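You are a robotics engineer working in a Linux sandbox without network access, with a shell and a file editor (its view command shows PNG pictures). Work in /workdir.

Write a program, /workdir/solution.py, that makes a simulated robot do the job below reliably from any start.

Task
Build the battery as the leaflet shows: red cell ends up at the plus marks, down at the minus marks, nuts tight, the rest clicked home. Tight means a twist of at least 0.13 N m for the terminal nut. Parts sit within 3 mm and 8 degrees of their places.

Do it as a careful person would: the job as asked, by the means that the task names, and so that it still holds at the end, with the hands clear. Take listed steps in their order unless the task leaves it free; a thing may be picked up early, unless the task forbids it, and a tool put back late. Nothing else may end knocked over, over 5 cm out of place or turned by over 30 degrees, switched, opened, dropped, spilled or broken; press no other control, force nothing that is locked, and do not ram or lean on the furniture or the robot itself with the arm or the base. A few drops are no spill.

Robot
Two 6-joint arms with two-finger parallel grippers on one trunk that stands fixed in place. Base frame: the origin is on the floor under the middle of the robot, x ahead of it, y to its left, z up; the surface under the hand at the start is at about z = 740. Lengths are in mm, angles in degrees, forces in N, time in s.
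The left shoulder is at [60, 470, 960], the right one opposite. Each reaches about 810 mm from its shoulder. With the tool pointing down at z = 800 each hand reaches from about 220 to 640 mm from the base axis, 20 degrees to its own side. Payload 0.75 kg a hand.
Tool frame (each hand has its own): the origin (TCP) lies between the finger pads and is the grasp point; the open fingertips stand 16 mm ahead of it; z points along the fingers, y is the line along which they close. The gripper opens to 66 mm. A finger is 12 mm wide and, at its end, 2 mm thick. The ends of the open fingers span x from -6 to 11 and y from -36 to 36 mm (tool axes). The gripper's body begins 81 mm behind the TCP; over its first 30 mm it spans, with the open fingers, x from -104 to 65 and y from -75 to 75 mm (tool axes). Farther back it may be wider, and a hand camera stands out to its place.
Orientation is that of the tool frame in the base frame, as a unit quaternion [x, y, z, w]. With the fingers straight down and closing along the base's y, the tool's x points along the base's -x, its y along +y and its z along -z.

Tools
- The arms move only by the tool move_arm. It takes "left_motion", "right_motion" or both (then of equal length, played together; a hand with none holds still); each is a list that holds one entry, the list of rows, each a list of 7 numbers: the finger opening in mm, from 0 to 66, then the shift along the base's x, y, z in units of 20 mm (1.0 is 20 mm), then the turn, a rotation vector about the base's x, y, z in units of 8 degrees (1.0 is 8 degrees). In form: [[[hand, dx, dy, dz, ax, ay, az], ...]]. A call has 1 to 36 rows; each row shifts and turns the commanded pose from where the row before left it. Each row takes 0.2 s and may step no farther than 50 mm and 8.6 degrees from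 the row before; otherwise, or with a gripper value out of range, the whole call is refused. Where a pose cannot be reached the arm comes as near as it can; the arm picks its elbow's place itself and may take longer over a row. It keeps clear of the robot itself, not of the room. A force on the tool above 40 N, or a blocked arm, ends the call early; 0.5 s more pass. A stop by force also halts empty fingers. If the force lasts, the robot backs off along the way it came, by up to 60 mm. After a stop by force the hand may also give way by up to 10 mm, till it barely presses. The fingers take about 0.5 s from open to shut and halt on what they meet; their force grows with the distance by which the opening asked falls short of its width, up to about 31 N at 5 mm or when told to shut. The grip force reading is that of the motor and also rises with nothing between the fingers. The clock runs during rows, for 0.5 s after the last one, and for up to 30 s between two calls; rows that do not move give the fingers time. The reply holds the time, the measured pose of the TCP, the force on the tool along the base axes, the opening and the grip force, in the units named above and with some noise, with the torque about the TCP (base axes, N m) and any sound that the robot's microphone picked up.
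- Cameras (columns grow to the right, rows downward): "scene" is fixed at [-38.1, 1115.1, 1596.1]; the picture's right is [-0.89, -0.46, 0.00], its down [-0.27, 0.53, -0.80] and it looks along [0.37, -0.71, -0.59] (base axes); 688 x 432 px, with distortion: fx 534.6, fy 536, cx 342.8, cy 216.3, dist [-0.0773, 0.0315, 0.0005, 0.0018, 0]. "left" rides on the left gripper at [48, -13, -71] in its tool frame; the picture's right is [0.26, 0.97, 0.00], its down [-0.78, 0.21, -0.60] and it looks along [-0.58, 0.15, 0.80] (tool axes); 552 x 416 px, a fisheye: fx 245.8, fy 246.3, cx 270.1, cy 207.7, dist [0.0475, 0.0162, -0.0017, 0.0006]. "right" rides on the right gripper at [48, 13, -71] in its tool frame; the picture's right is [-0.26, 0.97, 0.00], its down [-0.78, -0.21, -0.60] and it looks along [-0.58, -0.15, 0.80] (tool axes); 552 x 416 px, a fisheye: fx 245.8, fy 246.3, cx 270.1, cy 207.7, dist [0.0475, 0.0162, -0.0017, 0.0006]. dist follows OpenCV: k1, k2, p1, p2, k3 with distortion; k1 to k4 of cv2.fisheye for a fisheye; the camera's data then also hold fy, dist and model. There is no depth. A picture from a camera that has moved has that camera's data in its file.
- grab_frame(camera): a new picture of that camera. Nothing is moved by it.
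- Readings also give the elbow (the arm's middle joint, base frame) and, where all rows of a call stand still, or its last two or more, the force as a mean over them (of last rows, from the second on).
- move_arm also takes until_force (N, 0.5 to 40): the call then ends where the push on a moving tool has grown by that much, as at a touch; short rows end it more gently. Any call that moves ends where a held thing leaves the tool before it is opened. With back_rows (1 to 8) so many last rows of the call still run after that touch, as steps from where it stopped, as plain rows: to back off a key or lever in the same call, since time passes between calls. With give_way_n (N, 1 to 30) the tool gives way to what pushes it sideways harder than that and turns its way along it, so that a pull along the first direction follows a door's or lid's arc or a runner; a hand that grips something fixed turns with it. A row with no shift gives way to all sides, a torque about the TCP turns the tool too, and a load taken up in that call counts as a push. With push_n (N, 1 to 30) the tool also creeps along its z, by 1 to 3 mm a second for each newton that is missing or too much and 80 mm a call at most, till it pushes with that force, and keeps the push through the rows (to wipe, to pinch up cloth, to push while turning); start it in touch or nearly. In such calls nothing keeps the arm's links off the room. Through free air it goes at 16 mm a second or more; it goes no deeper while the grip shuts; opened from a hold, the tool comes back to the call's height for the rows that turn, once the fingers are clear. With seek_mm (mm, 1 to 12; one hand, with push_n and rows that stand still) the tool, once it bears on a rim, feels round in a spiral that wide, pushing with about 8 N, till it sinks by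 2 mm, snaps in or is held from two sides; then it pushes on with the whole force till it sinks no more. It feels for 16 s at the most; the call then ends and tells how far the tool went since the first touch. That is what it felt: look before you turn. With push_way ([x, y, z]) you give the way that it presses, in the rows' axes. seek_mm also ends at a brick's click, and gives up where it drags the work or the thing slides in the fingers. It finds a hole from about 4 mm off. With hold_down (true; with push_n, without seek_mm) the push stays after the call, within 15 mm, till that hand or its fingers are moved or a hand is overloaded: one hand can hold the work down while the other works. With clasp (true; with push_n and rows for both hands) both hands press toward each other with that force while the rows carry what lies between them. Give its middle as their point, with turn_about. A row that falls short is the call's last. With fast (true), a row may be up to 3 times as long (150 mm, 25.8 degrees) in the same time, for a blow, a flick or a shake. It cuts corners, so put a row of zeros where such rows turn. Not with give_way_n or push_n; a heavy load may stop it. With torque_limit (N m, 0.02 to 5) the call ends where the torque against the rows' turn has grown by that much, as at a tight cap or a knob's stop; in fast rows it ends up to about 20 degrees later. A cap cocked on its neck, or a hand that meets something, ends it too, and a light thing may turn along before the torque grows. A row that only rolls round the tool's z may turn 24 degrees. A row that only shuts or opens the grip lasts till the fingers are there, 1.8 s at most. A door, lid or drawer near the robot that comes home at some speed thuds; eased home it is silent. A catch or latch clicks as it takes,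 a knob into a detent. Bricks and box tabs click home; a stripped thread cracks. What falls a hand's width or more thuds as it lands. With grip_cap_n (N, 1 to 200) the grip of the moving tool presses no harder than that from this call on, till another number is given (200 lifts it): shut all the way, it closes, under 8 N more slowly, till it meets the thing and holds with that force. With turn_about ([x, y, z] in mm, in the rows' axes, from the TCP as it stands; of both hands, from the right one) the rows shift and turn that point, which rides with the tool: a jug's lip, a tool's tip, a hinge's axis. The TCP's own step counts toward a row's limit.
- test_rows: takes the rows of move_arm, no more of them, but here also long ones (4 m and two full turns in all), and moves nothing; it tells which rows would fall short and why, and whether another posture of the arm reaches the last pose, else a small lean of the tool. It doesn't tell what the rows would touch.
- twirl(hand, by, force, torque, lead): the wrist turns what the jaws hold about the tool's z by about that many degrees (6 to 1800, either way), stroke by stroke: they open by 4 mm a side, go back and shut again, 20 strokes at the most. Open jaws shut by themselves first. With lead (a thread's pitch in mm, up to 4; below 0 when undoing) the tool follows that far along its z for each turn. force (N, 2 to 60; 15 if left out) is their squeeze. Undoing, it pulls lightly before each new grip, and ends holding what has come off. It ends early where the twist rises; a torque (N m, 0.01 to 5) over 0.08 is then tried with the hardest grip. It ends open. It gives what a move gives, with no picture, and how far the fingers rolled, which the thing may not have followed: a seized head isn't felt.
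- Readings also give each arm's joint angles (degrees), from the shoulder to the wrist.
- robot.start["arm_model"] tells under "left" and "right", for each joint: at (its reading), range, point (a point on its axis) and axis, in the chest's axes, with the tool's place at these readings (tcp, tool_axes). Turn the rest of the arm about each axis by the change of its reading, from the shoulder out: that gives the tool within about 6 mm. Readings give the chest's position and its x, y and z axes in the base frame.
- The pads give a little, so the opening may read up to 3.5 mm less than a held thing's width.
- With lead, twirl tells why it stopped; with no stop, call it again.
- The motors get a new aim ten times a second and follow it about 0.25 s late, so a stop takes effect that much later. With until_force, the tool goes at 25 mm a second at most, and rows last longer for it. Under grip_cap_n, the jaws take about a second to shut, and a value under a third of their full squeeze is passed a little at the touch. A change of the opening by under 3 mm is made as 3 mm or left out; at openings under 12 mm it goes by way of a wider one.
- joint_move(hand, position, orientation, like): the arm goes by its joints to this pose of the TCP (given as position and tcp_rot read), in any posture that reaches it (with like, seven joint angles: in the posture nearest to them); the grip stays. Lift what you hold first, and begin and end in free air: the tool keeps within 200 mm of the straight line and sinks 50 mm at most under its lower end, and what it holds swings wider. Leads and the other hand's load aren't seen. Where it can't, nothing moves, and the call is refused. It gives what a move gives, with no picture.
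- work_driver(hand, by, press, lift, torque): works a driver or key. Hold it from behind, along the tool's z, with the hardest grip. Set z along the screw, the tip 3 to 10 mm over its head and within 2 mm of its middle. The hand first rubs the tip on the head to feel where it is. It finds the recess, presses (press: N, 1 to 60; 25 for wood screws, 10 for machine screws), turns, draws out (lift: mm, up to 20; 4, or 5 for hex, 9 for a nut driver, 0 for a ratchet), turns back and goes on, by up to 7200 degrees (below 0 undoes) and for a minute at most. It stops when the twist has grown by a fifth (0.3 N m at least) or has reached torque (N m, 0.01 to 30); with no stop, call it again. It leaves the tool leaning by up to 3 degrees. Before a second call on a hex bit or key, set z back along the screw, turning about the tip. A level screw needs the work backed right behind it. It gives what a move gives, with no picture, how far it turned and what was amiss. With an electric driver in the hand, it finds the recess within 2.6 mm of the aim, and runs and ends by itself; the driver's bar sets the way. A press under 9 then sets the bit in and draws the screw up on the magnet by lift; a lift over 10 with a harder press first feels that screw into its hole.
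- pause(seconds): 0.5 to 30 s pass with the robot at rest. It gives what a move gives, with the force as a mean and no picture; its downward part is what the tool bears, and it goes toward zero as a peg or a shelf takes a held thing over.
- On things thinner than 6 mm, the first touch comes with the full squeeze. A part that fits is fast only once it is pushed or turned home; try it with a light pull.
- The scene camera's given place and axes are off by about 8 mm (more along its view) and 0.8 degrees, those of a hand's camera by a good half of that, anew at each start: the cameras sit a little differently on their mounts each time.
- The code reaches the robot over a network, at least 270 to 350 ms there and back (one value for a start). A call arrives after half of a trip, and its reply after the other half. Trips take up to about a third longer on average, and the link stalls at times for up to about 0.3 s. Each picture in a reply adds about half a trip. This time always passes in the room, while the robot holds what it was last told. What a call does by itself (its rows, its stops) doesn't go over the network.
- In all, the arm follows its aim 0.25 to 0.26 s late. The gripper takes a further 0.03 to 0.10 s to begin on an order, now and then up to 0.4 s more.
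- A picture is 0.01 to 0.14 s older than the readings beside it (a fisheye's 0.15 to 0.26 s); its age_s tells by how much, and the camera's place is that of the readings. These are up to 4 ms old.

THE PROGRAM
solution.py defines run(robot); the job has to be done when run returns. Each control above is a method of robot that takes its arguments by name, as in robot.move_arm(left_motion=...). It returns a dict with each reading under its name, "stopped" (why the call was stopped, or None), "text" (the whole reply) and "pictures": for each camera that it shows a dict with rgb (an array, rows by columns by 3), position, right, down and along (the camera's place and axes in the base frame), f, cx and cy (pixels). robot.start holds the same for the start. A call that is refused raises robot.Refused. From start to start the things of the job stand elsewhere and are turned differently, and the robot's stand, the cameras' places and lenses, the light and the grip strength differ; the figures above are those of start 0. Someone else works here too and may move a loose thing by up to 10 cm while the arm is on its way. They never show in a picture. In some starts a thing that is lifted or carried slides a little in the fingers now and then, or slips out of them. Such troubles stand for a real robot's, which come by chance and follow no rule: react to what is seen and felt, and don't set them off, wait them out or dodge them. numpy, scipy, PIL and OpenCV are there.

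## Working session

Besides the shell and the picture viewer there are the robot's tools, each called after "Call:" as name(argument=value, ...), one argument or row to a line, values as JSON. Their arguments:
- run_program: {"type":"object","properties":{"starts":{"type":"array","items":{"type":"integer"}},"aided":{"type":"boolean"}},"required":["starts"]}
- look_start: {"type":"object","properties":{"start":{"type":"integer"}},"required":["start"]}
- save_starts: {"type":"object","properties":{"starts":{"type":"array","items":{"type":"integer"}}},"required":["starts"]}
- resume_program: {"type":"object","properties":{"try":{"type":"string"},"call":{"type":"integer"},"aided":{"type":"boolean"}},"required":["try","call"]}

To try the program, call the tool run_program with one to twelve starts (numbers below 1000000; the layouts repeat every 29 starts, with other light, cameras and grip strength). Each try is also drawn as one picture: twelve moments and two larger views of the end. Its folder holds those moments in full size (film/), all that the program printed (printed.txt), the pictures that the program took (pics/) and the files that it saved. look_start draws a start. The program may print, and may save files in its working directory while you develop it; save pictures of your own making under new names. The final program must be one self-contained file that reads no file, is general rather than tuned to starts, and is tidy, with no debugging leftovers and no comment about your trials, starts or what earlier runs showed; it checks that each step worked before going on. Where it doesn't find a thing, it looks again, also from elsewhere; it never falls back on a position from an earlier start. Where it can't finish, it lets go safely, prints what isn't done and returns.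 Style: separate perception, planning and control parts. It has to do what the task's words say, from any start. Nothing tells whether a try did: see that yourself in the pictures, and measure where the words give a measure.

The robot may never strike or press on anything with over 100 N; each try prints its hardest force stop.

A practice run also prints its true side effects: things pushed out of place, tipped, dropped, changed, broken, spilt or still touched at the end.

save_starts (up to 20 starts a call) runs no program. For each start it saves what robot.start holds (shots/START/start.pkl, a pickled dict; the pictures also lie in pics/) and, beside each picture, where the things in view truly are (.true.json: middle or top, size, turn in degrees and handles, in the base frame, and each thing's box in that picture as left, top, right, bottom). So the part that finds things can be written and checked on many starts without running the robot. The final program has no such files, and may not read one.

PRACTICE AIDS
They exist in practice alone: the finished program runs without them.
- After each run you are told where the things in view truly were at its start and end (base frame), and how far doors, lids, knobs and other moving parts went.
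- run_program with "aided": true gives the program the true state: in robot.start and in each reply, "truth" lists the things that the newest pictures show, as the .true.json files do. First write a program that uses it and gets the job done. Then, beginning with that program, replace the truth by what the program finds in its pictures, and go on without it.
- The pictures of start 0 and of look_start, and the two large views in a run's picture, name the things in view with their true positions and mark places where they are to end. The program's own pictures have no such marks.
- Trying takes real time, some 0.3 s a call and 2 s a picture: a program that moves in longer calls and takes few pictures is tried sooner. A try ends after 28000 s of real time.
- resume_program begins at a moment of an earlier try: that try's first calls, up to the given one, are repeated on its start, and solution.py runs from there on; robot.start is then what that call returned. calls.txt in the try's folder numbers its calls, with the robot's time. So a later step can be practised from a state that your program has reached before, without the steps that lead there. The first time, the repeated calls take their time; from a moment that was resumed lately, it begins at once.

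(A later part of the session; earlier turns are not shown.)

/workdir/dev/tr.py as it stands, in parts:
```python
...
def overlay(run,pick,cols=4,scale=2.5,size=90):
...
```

```bash
cd /workdir; cat src/70_skills.py; cat src/48_scene.py
```

```text
# ======================================================================================
# CONTROL 2: going, looking, taking and putting down
# ======================================================================================

SURVEY = ((300, 470, 0), (300, 260, 0), (300, 40, 0), (520, 40, 25), (560, 250, 15), (560, 470, 10))
HOVER = 30.0
SEATED = 2.5


class Hands:
    """Both arms together with what is known of the scene."""

    def __init__(self, robot):
        self.rig, self.scene = Rig(robot), Scene()
        self.arms, self.failed = self.rig.arms, []
        self.housing_known, self.table_known, self.bumped = False, False, False

    def known_solids(self):
        return (self.scene.assembly_solids() if self.housing_known else []) + self.scene.laid_solids()

    def room(self, own=()):
        own = [*own, footprint(self.scene.housing, 0)] if self.housing_known else own
        return Room(self.scene.table, self.known_solids(), own, self.failed)

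    # ---- going

    def check_load(self, arm):
        if arm.load and arm.width < arm.load.width - 4:
            kind, arm.load, self.table_known = arm.load.kind, None, False
            raise Trouble(f"the {kind.name} slipped out of the {arm.side} hand")

    def move(self, arm, path, free=True):
        done = arm.follow(path, free)
        self.check_load(arm)
        if not done:
            raise Trouble(f"the {arm.side} hand was stopped")

    def rise(self, arm):
        """Goes straight up to the safe height, gently at first."""
        top = raised(arm.side, arm.tool, arm.outline)
        height = top[2, 3] - arm.tool[2, 3]
        if height > 4:
            path = arm.line_to(shifted(arm.tool, min(height, 35) * EZ), 12)
            self.move(arm, path if height < 35 else path[:-2] + straight_path(arm.side, path[-3], top, 30))
        if arm.adrift:
            arm.sync()

    def travel(self, arm, target, opening=None, alone=True):
        if alone:
            self.park(self.arms[OTHER[arm.side]])
        self.rise(arm)
        if opening is not None:
            arm.opening = opening
        self.move(arm, plan_route(arm.side, arm.joints, target, arm.outline))

    def park(self, arm):
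        if not arm.parked:
            self.travel(arm, pose([330, 400 * SIGN[arm.side], 975], DOWN), alone=False)
            arm.parked = True

    # ---- looking

    def look(self, arm):
        """A picture that is also kept for the map of the table."""
        view = arm.look()
        self.scene.table.glances.append(Glance(view, self.known_solids() + arm.load_solids()))
        return view

    def look_at(self, arm, target, before=(), distance=185.0):
        stance = plan_view(arm.side, arm.mount, arm.joints, target, arm.outline, self.known_solids(), before, distance)
        if stance.cost == math.inf:
            raise Trouble("a place is beyond the camera's reach")
        self.travel(arm, stance.tool, None if arm.load else OPEN)
        return self.look(arm)

    def nearest_arm(self, point):
        return min(self.arms.values(), key=lambda arm: norm(point - SHOULDER[arm.side]) + 25 * arm.parked)

    def survey(self, arm, twist=0):
        """Looks all over this arm's side of the table."""
        for x, y, lean in SURVEY:
            at = np.array([x, y * SIGN[arm.side], 985.0])
            roll = wrap(twist + (150 * SIGN[arm.side] if x > 400 else 0), 330)
            rot = turn(EZ * heading(at - SHOULDER[arm.side])) @ turn(-EY * lean) @ DOWN @ turn(EZ * roll)
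            self.travel(arm, pose(at, rot), None if arm.load else OPEN)
            self.look(arm)

    def learn_from(self, arm, fit):
        """Takes in a sighting of the housing; returns the housing's pose as this arm sees it now."""
        calibration, seen = self.scene.calibration, inverse(arm.tool) @ fit.pose
        off = offset_of(fit.pose, calibration.housing)
        if norm(off[:2]) > 2.5 + 2.5 * math.sqrt(calibration.doubt(arm.side)[0]):
            calibration.loosen(30)
        calibration.update(arm.side, arm.motors, seen, fit.covariance)
        trace("housing", arm.side, "%.2f" % fit.support, fit.found, off, "H", calibration.state[12:], "off", calibration.offsets(arm.side))
        for each in self.arms.values():
            each.offsets = calibration.offsets(each.side)
        for view in (glance.view for glance in self.scene.table.glances):
            view.eye = forward(view.side, view.motors + calibration.offsets(view.side)) @ self.arms[view.side].mount
        return arm.tool @ seen

    def see_housing(self, arm, view, others=()):
        """The housing's pose in a view, searched for ever more widely; None if it does not show."""
        for reach, swing in ((0, 0), (30, 8), (110, 32)):
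            fit = self.scene.fit_housing(view, reach, swing, arm.load_solids() + list(others))
            if fit.good(0.5, 50):
                return self.learn_from(arm, fit)
            trace("no housing", reach, fit.support, fit.found)
        return None

    def calibrate(self, arm, count):
        """Looks at the housing from several sides; tells how often it showed."""
        eyes, seen = [], 0
        for _ in range(count):
            try:
                view = self.look_at(arm, carry(self.scene.housing, DECK * EZ), eyes, 200)
            except Trouble:
                break
            eyes.append(view.eye)
            seen += self.see_housing(arm, view) is not None
        return seen

    def locate(self, kind, spot):
        """A part near a spot, fitted in two close views; None if there is none."""
        arm = self.nearest_arm(spot)
        view = self.look_at(arm, np.array([*spot[:2], TABLE + kind.middle[2]]))
        blobs = [at for mark in kind.marks for _, at, _ in self.scene.table.glances[-1].spots(mark)]
        near = sorted((at for at in blobs if norm((at - spot)[:2]) < 20 + 0.6 * kind.radius), key=lambda at: norm(at - spot))
        fit = best_fit(find_part(view, kind, at) for at in near[:2] or [spot])
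        trace_fit("look", kind, fit, view)
        if not fit.good(0.45):
            return None
        view = self.look_at(arm, carry(fit.pose, kind.middle), [view.eye])
        fit = max(refit(view, kind, fit), find_part(view, kind, carry(fit.pose, kind.middle), 6), key=lambda f: f.good())
        trace_fit("again", kind, fit, view)
        fit.pose = shifted(fit.pose, max(TABLE - kind.bottom(levelled(kind, fit)), 0) * EZ)
        return fit if fit.good() else None

    def feel_load(self, arm, view, others=()):
        """Measures how the part lies in the hand."""
        fit = fit_in_hand(view, arm.tool, arm.load, others)
        trace_fit("held", arm.load.kind, fit, view, arm, offset_of(fit.pose, arm.load.pose))
        if fit.good(0.6):
            arm.load = arm.load._replace(pose=fit.pose)
        return fit.good(0.6)

    def check_hold(self, arm):
        """Has a first look at a part that has just been taken."""
        view = self.look(arm)
        if arm.load.kind is NUT:
            arm.load = nut_way_up(view, arm.tool, arm.load)
        self.feel_load(arm, view)

    # ---- taking and putting down

    def close_on(self, arm, kind, frame, hold):
        """Shuts the fingers on a part, which they then centre and square between them."""
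        width = arm.grip(0)
        trace("grip", width, hold.width, offset_of(arm.tool, frame @ hold.tool))
        if not hold.width - 4 < width < 1.05 * hold.width + 2.5:
            arm.grip(hold.width + 12)
            raise Trouble(f"the fingers missed the {kind.name}")
        off = offset_of(frame @ hold.tool, arm.tool) * [1, 0, 1, 0, 1, 0]
        arm.load = Load(kind, nudge(off) @ inverse(hold.tool), width)

    def descend(self, arm, target, within=3.5):
        """Goes down to a pose among things; tells whether nothing held the hand up."""
        for beyond in (0, 2):
            self.move(arm, arm.line_to(shifted(target, -beyond * EZ), 10), False)
            if arm.tool[2, 3] < target[2, 3] + 2:
                break
        return arm.tool[2, 3] < target[2, 3] + within

    def come_over(self, arm, kind, fit, tool, opening):
        """Brings the fingers close over a pose that was planned for a part; returns the part's pose and that one anew."""
        before = levelled(kind, fit)
        self.travel(arm, shifted(tool, HOVER * EZ), opening)
        view = self.look(arm)
        fit = refit(view, kind, fit)
        trace_fit("hover", kind, fit, view)
        if not fit.good(0.5) or norm(carry(fit.pose, kind.middle) - carry(before, kind.middle)) > 9:
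            self.table_known = False
            raise Trouble(f"the {kind.name} is no longer where it was")
        frame = levelled(kind, fit)
        target = frame @ inverse(before) @ tool
        floor = np.clip(kind.bottom(frame), TABLE - 3, TABLE + 5)
        target[2, 3] += max(floor + 0.5 - carry(target, hand_points(round(opening)))[:, 2].min(), 0)
        arm.settle(shifted(target, 18 * EZ), 1.2)
        return frame, target

    def take(self, kind, fit, stance):
        """Takes a part from the table and lifts it."""
        arm, planned = self.arms[stance.side], levelled(kind, fit)
        twin = min(kind.twins, key=lambda twin: norm(gap(planned @ twin @ stance.hold.tool, stance.tool)[1]))
        self.failed.append(stance.tool)
        frame, target = self.come_over(arm, kind, fit, stance.tool, stance.opening)
        if not self.descend(arm, target):
            raise Trouble(f"something is in the way at the {kind.name}")
        self.close_on(arm, kind, frame, stance.hold._replace(tool=twin @ stance.hold.tool))
        self.failed.pop()
        self.forget(kind, frame)
        self.rise(arm)
        self.check_hold(arm)

    def forget(self, kind, frame, blobs=True):
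        """A part leaves this place."""
        if blobs:
            self.scene.table.forget(kind, carry(frame, kind.middle), 4)
        self.scene.laid = [(other, at) for other, at in self.scene.laid if norm(gap(at, frame)[0]) > 15]

    def push(self, kind, fit, push):
        """Slides a part with the shut fingertips."""
        arm = self.arms[push.side]
        self.failed.append(push.tools[0])
        frame, start = self.come_over(arm, kind, fit, push.tools[0], 0)
        down = self.descend(arm, start, 1.5)
        trace("hooked", gap(start, arm.tool)[0], arm.force)
        if not down and kind is not SPACER:
            raise Trouble(f"something is in the way at the {kind.name}")
        path = [arm.joints] * 2
        for tool in push.tools[1:]:
            path += straight_path(arm.side, path[-1], start @ inverse(push.tools[0]) @ tool)
        arm.follow(path, False, 2, (0 if down else -4) * EZ)
        trace("pushed", gap(start, arm.tool)[0], arm.force)
        self.rise(arm)
        self.forget(kind, frame)

    def let_go(self, arm, opening):
        arm.grip(opening)
        arm.load = None

    def put_down(self, arm, tool):
        """Sets the load on the table, at this pose of the tool."""
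        self.travel(arm, shifted(tool, 20 * EZ))
        kind, frame = arm.load.kind, tool @ arm.load.pose
        if self.feel_load(arm, arm.look()) and norm(gap(tool @ arm.load.pose, frame)[1]) < 20:
            tool = frame @ inverse(arm.load.pose)
        tool = shifted(tool, (TABLE - carry(tool, arm.outline)[:, 2].min()) * EZ)
        if self.descend(arm, shifted(tool, -EZ), 1.5):
            self.descend(arm, shifted(tool, -4 * EZ))
        trace("down", gap(tool, arm.tool)[0], arm.force)
        if arm.tool[2, 3] > tool[2, 3] + 9 and not self.bumped:
            self.bumped, self.table_known = True, False
            raise Trouble(f"something lies under the {kind.name}")
        frame, self.bumped = arm.tool @ arm.load.pose, False
        arm.bear(0, rows=1)
        self.let_go(arm, arm.load.width + 11)
        if kind is HOUSING:
            self.scene.calibration.put_housing(frame, 5)
            self.housing_known = True
        else:
            self.scene.laid.append((kind, frame))
        self.rise(arm)

    def put_down_anywhere(self, arm):
        """Lowers the load from the parking place until it touches something, and lets go."""
        self.park(arm)
        height = carry(arm.tool, arm.outline)[:, 2].min() - TABLE
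        arm.follow(arm.line_to(shifted(arm.tool, -height * EZ), 10), False, until_force=20)
        self.let_go(arm, OPEN)
        self.rise(arm)

    def pass_over(self, giver, passing):
        """The other hand takes the load over in the air."""
        taker, kind, hold = self.arms[OTHER[giver.side]], giver.load.kind, passing.hold
        self.travel(giver, passing.frame @ inverse(giver.load.pose))
        self.feel_load(giver, giver.look())
        frame = giver.tool @ giver.load.pose
        self.travel(taker, frame @ hold.tool @ pose(-70 * EZ), hold.width + 14, alone=False)
        try:
            self.take_over(taker, giver, kind, frame, hold)
            self.let_go(giver, giver.load.width + 14)
        finally:
            empty = giver if taker.load else taker
            self.move(empty, empty.line_to(empty.tool @ pose(-70 * EZ), 20))
            self.park(empty)
        self.check_load(taker)
        self.check_hold(taker)

    def take_over(self, taker, giver, kind, frame, hold):
        for back in (40, 22):
            taker.settle(frame @ hold.tool @ pose(-back * EZ), 1.0, way=taker.tool[:3, 2])
            self.check_load(giver)
            view = taker.look()
            view.blinds += placed(finger_solids(giver.width) + HAND_BODY, giver.tool)
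            fit = fit_offered(view, kind, frame, taker.tool)
            trace_fit("offered", kind, fit, view, None, offset_of(fit.pose, frame))
            frame = fit.pose if fit.good(0.6) else frame
        taker.settle(frame @ hold.tool @ pose(-18 * EZ), 1.0, way=taker.tool[:3, 2])
        self.move(taker, taker.line_to(frame @ hold.tool, 10), False)
        self.close_on(taker, kind, frame, hold)

    # ---- parts in the housing

    def inspect(self, arm, seat):
        """How high above its seat a part stands, by up to three views; None if it is not there."""
        frame, eyes, heights = self.scene.housing @ seat.pose, [], []
        for _ in range(3):
            near = norm(gap(arm.tool, frame)[0]) < 170 and not eyes
            view = self.look(arm) if near else self.look_at(arm, carry(frame, seat.kind.middle), eyes, 165)
            eyes.append(view.eye)
            housing = self.see_housing(arm, view, placed(seat.kind.solids, frame))
            if housing is not None:
                fit = self.scene.fit_in_seat(view, seat, housing)
                trace_fit("seated", seat.kind, fit, view, None, offset_of(fit.pose, housing @ seat.pose))
                if fit.good(0.4, 8):
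                    heights.append(gap(housing @ seat.pose, fit.pose)[0][2])
                    if abs(heights[-1]) < SEATED - 0.7:
                        break
        return min(heights, key=abs, default=None)

    def press(self, seat, height, forces):
        """Presses on the top of a part in its seat, ever harder until it clicks; returns the arm that did."""
        corners = carry(seat.pose, seat.kind.corners)
        top = np.array([*seat.pose[:2, 3] + [0, 5.2 * (seat.kind is DISC)], corners[:, 2].max() + height])
        stance = plan_touch(carry(self.scene.housing, top + 4 * EZ), self.room())
        if stance.cost == math.inf:
            raise Trouble(f"the {seat.name} is out of reach")
        arm, clicks = self.arms[stance.side], self.rig.clicks
        self.travel(arm, shifted(stance.tool, HOVER * EZ), OPEN)
        housing = self.see_housing(arm, arm.look(), placed(seat.kind.solids, self.scene.housing @ seat.pose))
        target = tips_at(carry(self.scene.housing if housing is None else housing, top), stance.tool[:3, :3])
        arm.grip(0)
        arm.settle(shifted(target, 5 * EZ), 0.7)
        self.descend(arm, shifted(target, (-2 - 6 * (seat.kind is SPACER)) * EZ))
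        for force in forces:
            if self.rig.clicks == clicks and not arm.adrift:
                arm.bear(force, rows=3)
                trace("press", force, carry(arm.tool, TIP) - carry(target, TIP), arm.force)
        arm.bear(0, rows=2)
        self.rise(arm)
        arm.grip(OPEN)
        return arm


# ======================================================================================
# PERCEPTION 6: exact poses of parts on the table, in the hand and in the housing
# ======================================================================================

VIEW_SPREAD = np.diag([1.5, 1.5, 1.5, 0.7, 0.7, 0.7])**2
LENIENCE = 0.28


def find_part(view, kind, spot, reach=16.0):
    """The best fit of a part around a spot of the table, however it rests."""
    step = 2.0 + kind.radius / 60
    shifts = grid(step, reach * EX, reach * EY)
    fits = []
    for rest, _ in kind.rests:
        period = 1 if kind.is_round and abs(rest[2, 2]) > 0.5 else 360
        period = 180 if period == 360 and len(kind.twins) == 2 and abs(rest[2, 2]) > 0.5 else period
        lifts = (0, 13) if kind.tilts or kind is NUT and period == 1 else (0,)
        frames = [flat_pose([*spot[:2], TABLE + lift], yaw) @ rest for lift in lifts
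                  for yaw in np.arange(0, period, min(12, 350 / kind.radius))]
        starts = [scan(view, kind.shape, frames, shifts)[1]]
        if kind.tilts:
            middle = carry(starts[0], kind.middle)
            frames = [turned_about(starts[0], turn(bearing(way) * tilt), middle)
                      for way in range(0, 360, 45) for tilt in (10, 20)]
            starts.append(scan(view, kind.shape, frames, grid(2, 4 * EX, 4 * EY, 4 * EZ))[1])
        for start in starts:
            tilt = 10 if kind.tilts else 2.5
            spread = spread_about(start, carry(start, kind.middle), (10, 10, 8), (tilt, tilt, 10))
            fits.append(fit_pose([(view, kind.shape)], start, spread, reaches=(8, 5, 3, 2)))
    fit = best_fit(fits)
    if kind is HOUSING or fit.good(0.72):
        return fit
    leaning = find_leaning(view, kind, spot)
    return leaning if leaning.good(0.7) and leaning.merit > fit.merit + 0.08 else fit


def find_leaning(view, kind, spot):
    """The best fit of a part that has fallen and lies on or against something."""
    if kind.is_round:
        rots = [turn(bearing(way) * tilt) for tilt in range(6, 180, 12)
                for way in np.arange(0, 360, 13 / math.sin(math.radians(tilt)))]
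    else:
        tilts = [0 * EX] + [bearing(way) * 16 for way in range(0, 360, 60)]
        rots = [turn(tilt) @ turn(EZ * yaw) @ rest[:3, :3]
                for rest, _ in kind.rests for yaw in range(0, 360, 12) for tilt in tilts]
    reach, starts = 8 + 0.6 * min(kind.radius, 40), []
    shifts = grid(3, reach * EX, reach * EY)
    for rot in rots:
        height = TABLE + 10 - ((kind.corners - kind.middle) @ rot[2]).min()
        middle = view.on_level([view.project(spot)], height)[0]
        starts.append(scan(view, kind.shape, [pose(middle - rot @ kind.middle, rot)], shifts))
    fits = []
    for _, start in sorted(starts, key=lambda start: -start[0])[:8]:
        spread = spread_about(start, carry(start, kind.middle), (10, 10, 10), (10, 10, 10))
        fits.append(fit_pose([(view, kind.shape)], start, spread, reaches=(8, 5, 3, 2)))
    return best_fit(fits)


def refit(view, kind, fit):
    """Takes one more view of a part that is thought to lie still."""
    start = scan(view, kind.shape, [fit.pose], grid(1.5, 6 * EX, 6 * EY))[1]
    return fit_pose([(view, kind.shape)], start, fit.covariance + VIEW_SPREAD, fit.pose)


def levelled(kind, fit):
    """The pose set straight if the part seems to rest on a level surface."""
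    frame, middle = fit.pose, carry(fit.pose, kind.middle)
    up = max((sign * axis for axis in frame[:3, :3].T for sign in (-1, 1)), key=lambda axis: axis[2])
    if kind.is_round and abs(frame[2, 2]) < 0.1:
        return turned_about(frame, turn_onto(frame[:3, 2], frame[:3, 2] * [1, 1, 0]), middle)
    return turned_about(frame, turn_onto(up, EZ), middle) if angle_between(up, EZ) < 5 else frame


def fit_in_hand(view, tool, load, others=()):
    """The pose of a held part in the tool's frame. Between the pads it can slide and swing, and it may sit askew."""
    shape, expect = load.kind.held_shape, tool @ load.pose

    def fit_from(start, shifts, turns):
        spread = spread_about(load.pose, TIP, shifts, turns)
        return fit_pose([(view, shape)], start, spread, expect, others=others, lenience=LENIENCE)

    def search(skews, swings, spread):
        frames = [tool @ turned_about(load.pose, turn(EX * skew) @ turn(EY * swing), TIP - 4 * EZ)
                  for skew in skews for swing in swings]
        shifts = grid(1.2, 11 * tool[:3, 0], 11 * tool[:3, 2])
        starts = sorted((scan(view, shape, [frame], shifts, others) for frame in frames), key=lambda start: -start[0])
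        return best_fit(fit_from(start, *spread) for _, start in starts[:4])

    fit = fit_from(expect, (1.5, 0.3, 1.5), (1.0, 2.0, 0.8))
    for enough, skews, reach, spread in ((0.88, [0], 32, ((5, 0.4, 5), (1.5, 16, 1))),
                                         (0.7, [-15, -10, -5, 5, 10, 15], 12, ((4, 2, 4), (10, 8, 2))),
                                         (0.55, [0], 92, ((5, 0.4, 5), (1.5, 46, 1)))):
        if fit.merit < enough:
            other = search(skews, range(-reach, reach + 1, 4), spread)
            fit = other if other.good(0.7) and other.merit > fit.merit + 0.06 else fit
    fit.pose = inverse(tool) @ fit.pose
    return fit


def nut_way_up(view, tool, load):
    """The held nut the way up that it looks, if one of its ends shows: its top is plain, its foot has a collar."""
    flipped = load._replace(pose=turned_about(load.pose, turn(EY * 180), carry(load.pose, 9 * EZ)))
    sight = unit(carry(inverse(tool), view.eye[:3, 3]) - TIP)
    foot_shows, top_shows = sorted((load, flipped), key=lambda option: option.pose[:3, 2] @ sight)
    if top_shows.pose[:3, 2] @ sight < 0.5:
        return load
    spokes = [[bearing(way) * radius + 14 * EZ for radius in np.arange(4.2, 8.1, 0.5)] for way in range(0, 360, 15)]
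    pixels = view.project(carry(tool @ fit_in_hand(view, tool, top_shows).pose, spokes))
    unevenness = np.percentile(np.ptp(np.log(view.sample(pixels).sum(-1) + 20), axis=1), 65)
    return top_shows if unevenness < 0.3 else foot_shows


def fit_offered(view, kind, frame, tool):
    """The pose of a part that the other hand holds out in front of this tool."""
    start = scan(view, kind.held_shape, [frame], grid(1.2, 10 * tool[:3, 0], 10 * tool[:3, 1]))[1]
    return fit_pose([(view, kind.held_shape)], start, [3, 3, 3, 1.2, 1.2, 1.2], frame, lenience=LENIENCE)


class Scene:
    """What is known: the table, the motors' offsets, the housing's pose and the parts in it."""

    def __init__(self):
        self.table, self.calibration = Table(), Calibration()
        self.fitted, self.laid = [], []

    @property
    def housing(self):
        return self.calibration.housing

    def bodies(self):
        return [(HOUSING, pose())] + [(seat.kind, seat.pose) for seat in self.fitted]

    def assembly_solids(self):
        return [solid for kind, frame in self.bodies() for solid in placed(kind.solids, self.housing @ frame)]

    def laid_solids(self):
        return [solid for kind, frame in self.laid for solid in placed(kind.solids, frame)]

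    def assembly_shape(self, eye, also=()):
        bodies = self.bodies() + list(also)
        solids = [placed(kind.solids, frame) for kind, frame in bodies]
        edges = Edges()
        for index, (kind, frame) in enumerate(bodies):
            others = itertools.chain(*solids[:index], *solids[index + 1:])
            edges += kind.shape(carry(inverse(frame), eye)).moved(frame).unhidden(eye, others, 0.7)
        return edges

    def fit_housing(self, view, reach=0.0, swing=0.0, others=()):
        """Fits the housing with the parts in it, within so many mm and degrees of where it was."""
        start = self.housing
        if reach:
            frames = [start @ flat_pose((0, 0, 0), yaw) for yaw in np.arange(-swing, swing + 1, 4)]
            start = scan(view, self.assembly_shape, frames, grid(2.5, reach * EX, reach * EY), others)[1]
        shift, spin = np.sqrt(self.calibration.doubt(view.side)) + [2.0, 0.7]
        spread = [shift + 3, shift + 3, shift, spin, spin, spin + 3]
        return fit_pose([(view, self.assembly_shape)], start, spread, reaches=(8, 5, 3, 2), others=others)

    def follow_housing(self, view, start, others):
        """Fits the housing where it was in the last picture or, failing that, a little aside."""
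        sights = [(view, self.assembly_shape)]
        fit = fit_pose(sights, start, [1.5, 1.5, 1, 0.4, 0.4, 0.6], others=others)
        if fit.good(0.6, 25):
            return fit
        frames = [start @ flat_pose((0, 0, 0), yaw) for yaw in range(-6, 7, 2)]
        start = scan(view, self.assembly_shape, frames, grid(1.5, 9 * EX, 9 * EY), others)[1]
        moved = fit_pose(sights, start, [3, 3, 2, 0.4, 0.4, 2], reaches=(6, 3, 2), others=others)
        return moved if moved.support > fit.support + 0.15 else fit

    def fit_in_seat(self, view, seat, housing):
        """Fits a part in its seat or on its way into it."""
        frame = housing @ seat.pose
        others = [solid.moved(housing @ at) for kind, at in self.bodies() for solid in kind.solids]
        start = scan(view, seat.kind.shape, [frame], np.outer(np.arange(0, seat.travel + 2, 1.5), EZ), others)[1]
        fits = [fit_pose([(view, seat.kind.shape)], at, [0.5, 0.5, 4, 1.5, 1.5, 1], others=others) for at in (frame, start)]
        return fits[1] if fits[1].merit > fits[0].merit + 0.1 else fits[0]
```

```bash
cd /workdir/dev; python -c "
import tr
tr.overlay('044_start60',[199,201,202,203,204,205,207,210],cols=4,scale=2.2,size=110)
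" && echo ok; grep -n "cover" ../runs/044_start60/printed.txt | cut -c1-250 | tail -5
```

```text
ok
```

View /workdir/tmp/a.png

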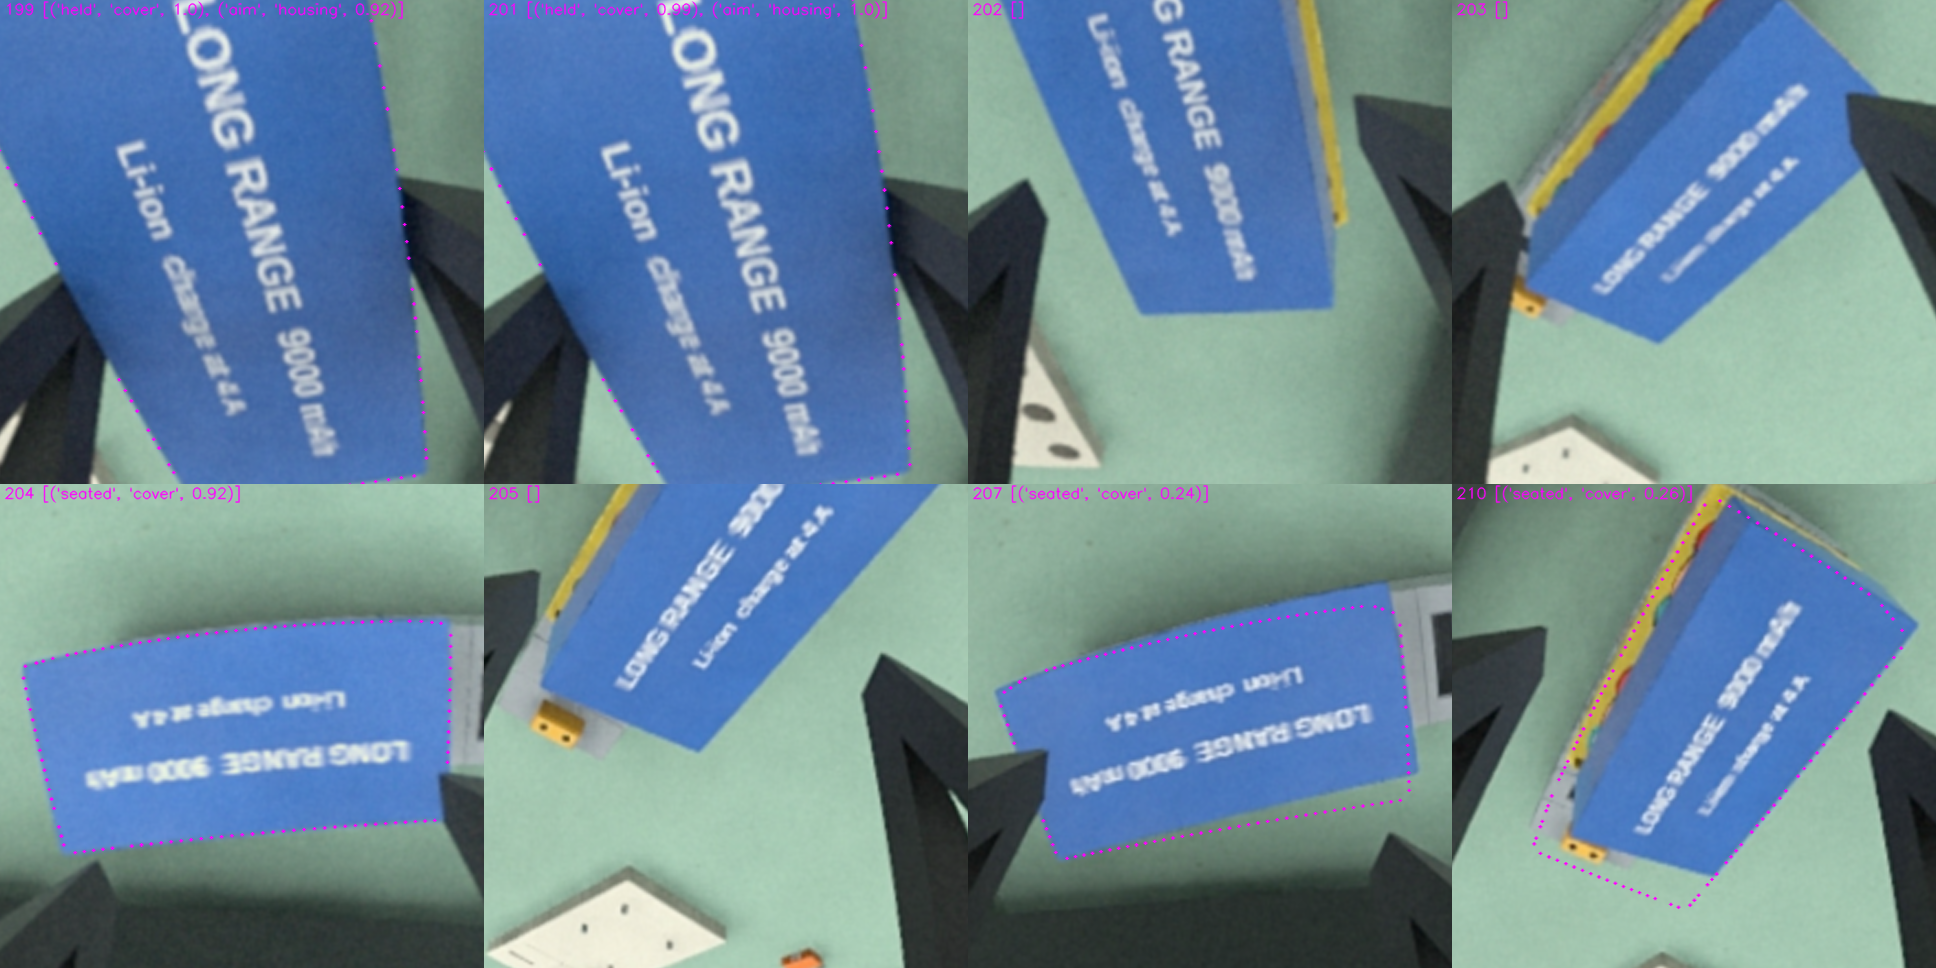

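```bash
cd /workdir/runs; for d in 044_* 039_* 036_*; do echo "== $d"; awk '/held cover/{on=1} /== checkpoint.*cover/{on=0} on' $d/log.txt | grep "  #[0-9]* \(push [0-9]* \[\|press\|place\)\|snap\|^!!" | cut -c1-70 | sed 's/^ *#[0-9]* //; s/\] \[.*/]/; s/move_arm.*heard/heard/' | tr '\n' ';' | cut -c1-420; echo; done
```

```text
== 044_start58
place [2.4 -1.8 39.9];place [-0.2 0.4 29.9];push 9 [1.0 0.7 2.5];push 15 [0.5 1.0 2.1];heard: snap'];push 20 [0.4 1.8 0.9];

== 044_start59
place [0.3 2.6 39.4];place [-0.6 -0.1 31.1];push 9 [-1.0 0.9 1.5];heard: snap'];push 15 [-1.0 0.5 0.4];

== 044_start60
place [0.1 -1.6 37.8];place [0.7 -1.6 29.9];place [0.3 0.5 31.2];place [-1.2 1.2 3.9];push 9 [-1.3 1.2 3.9];push 15 [-1.4 1.2 3.6];push 20 [-1.4 1.0 3.3];push 25 [-1.5 0.9 3.2];push 30 [-1.1 1.0 2.7];press 15 [-2.4 -0.4 2.9];press 20 [-3.3 -0.4 2.8];press 25 [-3.7 -0.3 2.7];press 30 [-3.6 -0.3 2.7];press 35 [-3.7 -0.3 2.6];!! #881 Trouble the cover does not go home | complete:230 press:272;!! #887 Trouble the cover i

== 044_start61
place [-0.2 0.4 36.6];push 9 [-0.2 0.8 0.7];heard: snap'];push 15 [-0.6 0.5 -0.2];

== 044_start64
place [0.6 2.2 41.3];place [-0.3 0.3 29.6];push 9 [-0.9 1.7 0.9];push 15 [-0.7 1.9 0.7];push 20 [-0.3 2.0 0.3];push 25 [-0.4 2.1 -0.1];push 30 [-0.5 2.5 -0.6];press 15 [-0.1 0.7 0.5];heard: snap'];press 20 [-0.4 0.6 -0.0];

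== 044_start65
place [-0.8 1.7 37.9];place [0.2 -0.6 28.7];push 9 [-1.0 0.9 2.7];push 15 [-1.1 0.7 2.2];heard: snap'];push 20 [-0.8 1.0 1.3];

== 044_start66
place [1.1 0.6 35.8];place [-0.0 -0.4 30.0];push 9 [0.1 1.2 0.3];push 15 [-0.1 0.9 0.3];heard: snap'];push 20 [0.2 0.5 -1.2];

== 044_start67
place [-1.5 -1.5 37.9];place [-0.8 0.0 31.3];place [-0.7 -0.5 30.2];push 9 [0.2 0.6 1.2];push 15 [0.4 0.5 1.1];heard: snap'];push 20 [0.7 0.6 0.0];

== 044_start69
place [-0.6 -1.2 40.1];place [0.7 -1.2 29.5];place [3.3 -0.9 30.7];push 9 [-2.0 -0.4 2.8];heard: snap'];push 15 [-2.0 -0.8 1.9];

== 044_start82
place [-1.2 2.9 38.7];place [-0.3 0.2 31.9];push 9 [-0.3 1.2 1.8];push 15 [-0.2 1.1 1.6];heard: snap'];push 20 [0.3 0.8 0.5];

== 044_start85
place [0.9 0.9 41.7];place [-0.9 -2.0 30.8];place [1.0 1.5 30.9];push 9 [-0.1 0.1 -0.5];push 15 [-0.5 -0.4 -0.9];push 20 [-0.5 -0.9 -1.8];heard: snap'];push 25 [0.6 -1.4 -4.4];

== 044_start86
place [1.9 -0.2 36.3];place [-0.7 -1.0 28.7];place [-0.8 -0.9 33.0];place [1.1 1.6 5.9];push 9 [-0.3 -0.2 2.2];push 15 [-0.4 -0.3 2.2];heard: snap'];push 20 [-0.3 -0.2 1.4];

== 039_start12
place [-1.7 2.7 38.8];place [1.1 0.6 29.6];place [-1.7 0.6 30.8];!! #1305 Trouble the cover has swung in the fingers | complete:217 fit;place [0.8 -1.5 39.3];place [-0.1 0.3 29.6];push 9 [-2.8 -0.3 -2.2];push 15 [-2.7 -0.5 -2.1];push 20 [-3.2 -1.5 -2.4];push 25 [-3.7 -2.1 -3.2];push 30 [-3.9 -2.4 -3.3];press 15 [1.1 0.6 2.3];press 20 [1.3 0.6 1.9];press 25 [1.3 0.6 1.9];press 30 [1.4 0.6 1.9];press 35 [1.4 0.7 1.8];!

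== 039_start13
place [-0.7 -0.5 36.5];place [-0.4 -0.9 29.1];place [-0.1 -0.2 30.9];push 9 [0.7 1.4 1.8];heard: snap'];push 15 [0.3 1.1 0.9];

== 039_start14

== 039_start15
place [0.4 -1.1 37.7];place [-2.5 0.9 28.3];place [-1.6 -0.7 31.9];push 9 [0.3 0.2 0.4];push 15 [-0.6 -0.6 -2.3];heard: snap'];push 20 [-0.8 -1.4 -4.2];

== 039_start16
place [-0.7 -1.2 38.7];place [-2.9 -0.5 35.6];place [-0.4 -0.3 30.4];push 9 [-2.3 0.3 1.0];push 15 [-2.3 0.1 0.8];heard: snap'];push 20 [-2.9 -0.2 -0.3];

== 039_start17
place [-0.9 -0.4 38.6];place [0.2 0.5 31.7];push 9 [-0.2 0.9 0.8];heard: snap'];push 15 [-0.0 0.7 -0.4];

== 039_start18
place [-0.7 -0.2 38.2];push 9 [-0.5 2.4 2.5];heard: snap'];push 15 [-0.4 2.2 1.5];

== 039_start19
place [0.1 -1.6 37.3];place [-1.2 1.1 32.1];place [0.5 0.8 30.7];place [-0.5 1.1 10.3];place [-0.2 0.0 33.4];place [-0.9 2.6 30.0];place [0.9 0.8 33.2];place [1.4 0.4 32.2];place [0.6 1.2 10.2];place [-0.8 1.0 34.1];place [-0.8 1.6 29.7];place [-1.8 -0.8 30.8];push 9 [-0.7 -2.4 -2.4];push 15 [-0.1 -2.2 -3.6];heard: snap'];press 15 [0.5 0.7 0.7];

== 039_start20

== 039_start21
place [-0.2 1.2 41.0];place [0.8 -1.5 29.3];place [-0.6 -0.2 31.8];push 9 [1.1 -0.9 -0.9];push 15 [1.7 -1.2 -1.2];push 20 [2.2 -1.8 -1.5];push 25 [3.3 -2.9 -1.8];heard: snap'];press 15 [0.7 -0.5 -1.0];

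== 039_start22
place [-0.9 0.4 38.2];place [-1.0 -0.8 29.4];place [0.8 1.3 29.3];push 9 [-0.3 2.7 2.0];push 15 [-0.8 0.9 -0.5];heard: snap'];push 20 [-1.1 0.1 -2.2];

== 039_start23

== 036_start0
place [-0.7 3.4 36.2];place [-0.9 -0.6 30.6];place [-0.3 0.4 31.7];push 9 [-2.0 -0.4 2.5];push 15 [-1.9 -0.5 2.2];heard: snap'];push 20 [-1.6 -0.8 1.3];

== 036_start1
place [-0.5 -0.8 39.9];place [-0.4 -0.4 30.9];push 9 [-0.8 0.4 1.3];heard: snap'];push 15 [-0.7 0.3 0.4];

== 036_start10
place [-0.9 -1.9 35.8];place [-0.4 -0.2 29.3];heard: snap'];

== 036_start11

== 036_start2

== 036_start3
place [-1.1 -1.5 38.2];place [0.4 0.7 32.2];push 9 [0.2 -0.1 1.2];heard: snap'];push 15 [0.7 -0.2 0.3];

== 036_start4
place [1.4 -0.4 96.0];place [0.1 -0.2 45.3];place [-0.4 -2.2 95.9];place [-0.0 0.3 93.3];place [0.7 -0.8 45.2];place [1.7 1.5 43.7];place [-0.0 0.1 44.6];place [-0.5 -2.1 97.1];place [-3.7 1.8 90.9];place [-1.2 -0.2 92.1];place [-1.1 0.2 45.5];place [-1.9 0.3 42.5];place [-0.7 1.0 44.2];place [-0.9 0.2 92.1];place [-1.7 -0.4 44.0];place [-4.4 1.6 41.2];place [0.0 -0.7 41.7];place [-1.1 0.7 95.7];place [-0.0 -1.0 44.6

== 036_start5
place [2.8 -1.3 36.6];place [0.0 -1.9 31.1];place [0.1 -0.2 32.5];push 9 [-0.9 1.3 1.0];push 15 [-0.7 0.6 1.1];heard: snap'];push 20 [-0.5 0.0 -0.4];

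== 036_start6

== 036_start7

== 036_start8
place [-0.1 2.2 40.3];place [-0.5 -0.4 30.9];push 9 [-0.2 0.9 -0.1];heard: snap'];push 15 [0.2 0.3 -1.3];

== 036_start9
```

```bash
cd /workdir; cat src/60_arm_control.py
```

```text
# ======================================================================================
# CONTROL 1: the arms
# ======================================================================================

ROW_SHIFT, ROW_TURN, MOST_ROWS = 20.0, 8.0, 36
JOINT_STIFFNESS = np.array([0.75, 4.6, 4.0, 1.4, 0.65, 0.18])  # N m a degree

Load = collections.namedtuple("Load", "kind pose width")


def give_of(side, q):
    """How far each joint's command lies from its reading at rest (sag), and the friction around that."""
    load = max(0.0, (norm(arm_frames(side, q)[1][3, :2] - SHOULDER[side][:2]) - 110) / 285)
    return np.array([0, -load, -0.38, 0, -0.1, 0]), np.array([0.24, 0.2 + 0.34 * load, 0.36, 0.12, 0.1, 0.16])


def strain_for(side, q, force, point):
    """How far each joint's command must lie beyond the joint for a point of the tool to exert a force."""
    tool, points, axes = arm_frames(side, q)
    return np.cross(axes, carry(tool, point) - points) @ force / 1000 / JOINT_STIFFNESS


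class Trouble(Exception):
    """A step did not work."""


class Arm:
    """One arm. Poses given to it and taken from it are true ones: the motors' offsets are allowed for.

    Each joint rests short of its command by its sag and, against the way it last went, by its friction.
    The commanded pose (aim) is adrift after a call that was stopped or that moved the hand by itself.
    """

    def __init__(self, rig, side):
        self.rig, self.side = rig, side
        self.mount, self.mat = nominal_mount(side), None
        self.offsets, self.bias, self.strain = np.zeros(6), np.zeros(6), np.zeros(6)
        self.opening, self.load, self.parked, self.adrift = OPEN, None, False, True
        self.read(rig.reply)
        self.aim = self.reading

    def read(self, reply):
        def value(name):
            return np.array(reply[f"{self.side}_{name}"], float)

        self.reading = pose(value("position"), Rotation.from_quat(value("tcp_rot")).as_matrix())
        flip = -SIGN[self.side]
        self.told = value("joint angles")
        told = self.told[[0, 1, 3, 4, 5, 6]] * [flip, 1, 1, flip, 1, flip]
        solved = joints_for(self.side, self.reading, told)
        self.motors = told if np.abs(solved - told).max() > 1.5 else solved
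        self.width = float(value("grip_width"))
        self.force = value("mean force" if f"{self.side}_mean force" in reply else "force")
        self.moment = value("moment")

    @property
    def joints(self):
        return self.motors + self.offsets

    @property
    def tool(self):
        return forward(self.side, self.joints)

    @property
    def outline(self):
        """Points of the hand and its load, in the tool's frame."""
        points = hand_points(round(self.width))
        return np.vstack([points, carry(self.load.pose, self.load.kind.corners)]) if self.load else points

    @property
    def hold(self):
        return Hold(inverse(self.load.pose), self.load.width + 1, 0)

    def load_solids(self):
        return placed(self.load.kind.solids, self.tool @ self.load.pose) if self.load else []

    def lead(self):
        """By how much each joint's command lies beyond its reading, less the sag and the strain."""
        commanded = joints_for(self.side, self.aim, self.motors)
        return commanded - self.motors - give_of(self.side, self.joints)[0] - self.bias - self.strain

    def commands(self, path, exact, strain):
        """Commanded poses that make the joints follow a path in spite of sag and friction.

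        The motors ignore a very short last step, so an exact path ends with a swing of the
        command that stays within the shoulder's friction.
        """
        last, aims = self.joints, []
        way = np.clip(self.lead() / give_of(self.side, last)[1], -1, 1)
        for q, extra in zip(path, np.linspace(self.strain, strain, len(path) + 1)[1:]):
            moving = np.abs(q - last) > 0.05
            way, last = np.where(moving, np.sign(q - last), way), np.where(moving, q, last)
            sag, friction = give_of(self.side, q)
            aims.append(q - self.offsets + sag + self.bias + way * friction + extra)
        if exact:
            aims.insert(-1, aims[-1] - np.eye(6)[1] * math.copysign(2 * friction[1], way[1]))
            aims.insert(-2, aims[-1])
        return [forward(self.side, q) for q in aims]

    def rows(self, poses, still):
        """Rows through these poses. The robot rounds each shift to 0.1 mm, so they are rounded beforehand."""
        rows, last = [], self.aim
        for frame in poses:
            shift, spin = gap(last, frame)
            count = max(1, math.ceil(norm(shift) / 49), math.ceil(norm(spin) / 8.5))
            steps = np.diff(np.round(np.linspace(last[:3, 3], frame[:3, 3], count + 1), 1), axis=0)
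            rows += [[self.opening, *(step / ROW_SHIFT), *(spin / count / ROW_TURN)] for step in steps]
            last = frame
        return np.array(rows + [[self.opening] + [0] * 6] * still, float)

    def lose_aim(self):
        self.aim, self.strain, self.adrift = self.reading, np.zeros(6), True

    def send(self, poses, still=0, **options):
        """Plays the commanded poses; tells whether they all ran."""
        rows = self.rows(poses, still)
        calls = math.ceil(len(rows) / MOST_ROWS)
        for part in np.array_split(rows, calls):
            reply = self.rig.call("move_arm", **{f"{self.side}_motion": [part.tolist()]}, **options)
            if reply["stopped"] or "out of reach" in reply["text"]:
                self.lose_aim()
                return False
        self.aim = poses[-1] if poses else self.aim
        return True

    def follow(self, path, free=True, still=0, force=(0, 0, 0), point=TIP, **options):
        """Goes along a joint path, by its end exerting a force. In free air it learns from where it comes to rest."""
        strain = strain_for(self.side, path[-1], np.array(force, float), point)
        aims = self.commands(path, free, strain)
        self.strain, self.parked = strain, False
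        done = self.send(aims, still, **options)
        if done and free and not self.adrift:
            lead, friction = self.lead(), give_of(self.side, self.joints)[1]
            self.bias = np.clip(self.bias + lead - np.clip(lead, -friction, friction), -1, 1)
        return done

    def line_to(self, target, step=30.0):
        return straight_path(self.side, self.joints, target, step)

    def bear(self, force, point=TIP, rows=6):
        """Stays where it is and brings its downward push to so many newtons."""
        return self.follow([self.joints] * rows, False, 2, -force * EZ, point)

    def settle(self, target, within=0.7, point=TIP, way=-EZ, tries=3):
        """Goes straight to a pose in free air, and puts a point of the tool exactly on its line along way."""
        across = np.eye(3) - 0.8 * np.outer(way, way)
        for _ in range(tries):
            tool = self.tool
            off, spin = carry(target, point) - carry(tool, point), gap(tool, target)[1]
            if norm(across @ off) < within and norm(spin) < 0.3 + within:
                break
            if not self.follow(self.line_to(target, 20)):
                raise Trouble(f"the {self.side} hand was stopped")

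    def grip(self, opening):
        self.opening = float(np.clip(opening, 0, OPEN))
        self.send([], 1)
        return self.width

    def look(self, blinds=True):
        picture = self.rig.robot.grab_frame(camera=self.side)["pictures"][self.side]
        mat = mat_colour(picture["rgb"])
        if mat is not None:
            self.mat = mat if self.mat is None else 0.7 * self.mat + 0.3 * mat
        tool = self.tool
        return View(picture, tool @ self.mount, MAT_COLOUR if self.mat is None else self.mat,
                    placed(finger_solids(self.width), tool) if blinds else (), self.side, self.motors)

    def sync(self):
        """Makes the commanded pose a known one again; the hand must be in free air."""
        frame = within_reach(self.side, forward(self.side, self.motors + give_of(self.side, self.joints)[0]))
        self.rig.call("joint_move", hand=self.side, position=frame[:3, 3].tolist(),
                      orientation=Rotation.from_matrix(frame[:3, :3]).as_quat().tolist(), like=self.told.tolist())
        self.aim, self.adrift = frame, False

    def find_camera(self):
        shots = []
        for opening in (22, 45, OPEN):
            self.opening = opening
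            self.send([], 3)
            shots.append((self.look(), self.width))
        mount = find_mount(self.side, shots)
        if mount is not None:
            self.mount = mount
        return mount is not None


class Rig:
    """The robot with its two arms, its last reply and the number of clicks heard."""

    def __init__(self, robot):
        self.robot, self.reply, self.clicks = robot, robot.start, 0
        self.arms = {side: Arm(self, side) for side in SIDES}

    def call(self, name, **arguments):
        try:
            self.reply = getattr(self.robot, name)(**arguments)
        except self.robot.Refused as refusal:
            raise Trouble(f"the robot refused: {refusal}") from refusal
        self.clicks += bool(re.search(r"heard:.*(click|snap)", self.reply["text"]))
        for arm in self.arms.values():
            arm.read(self.reply)
        return self.reply
```

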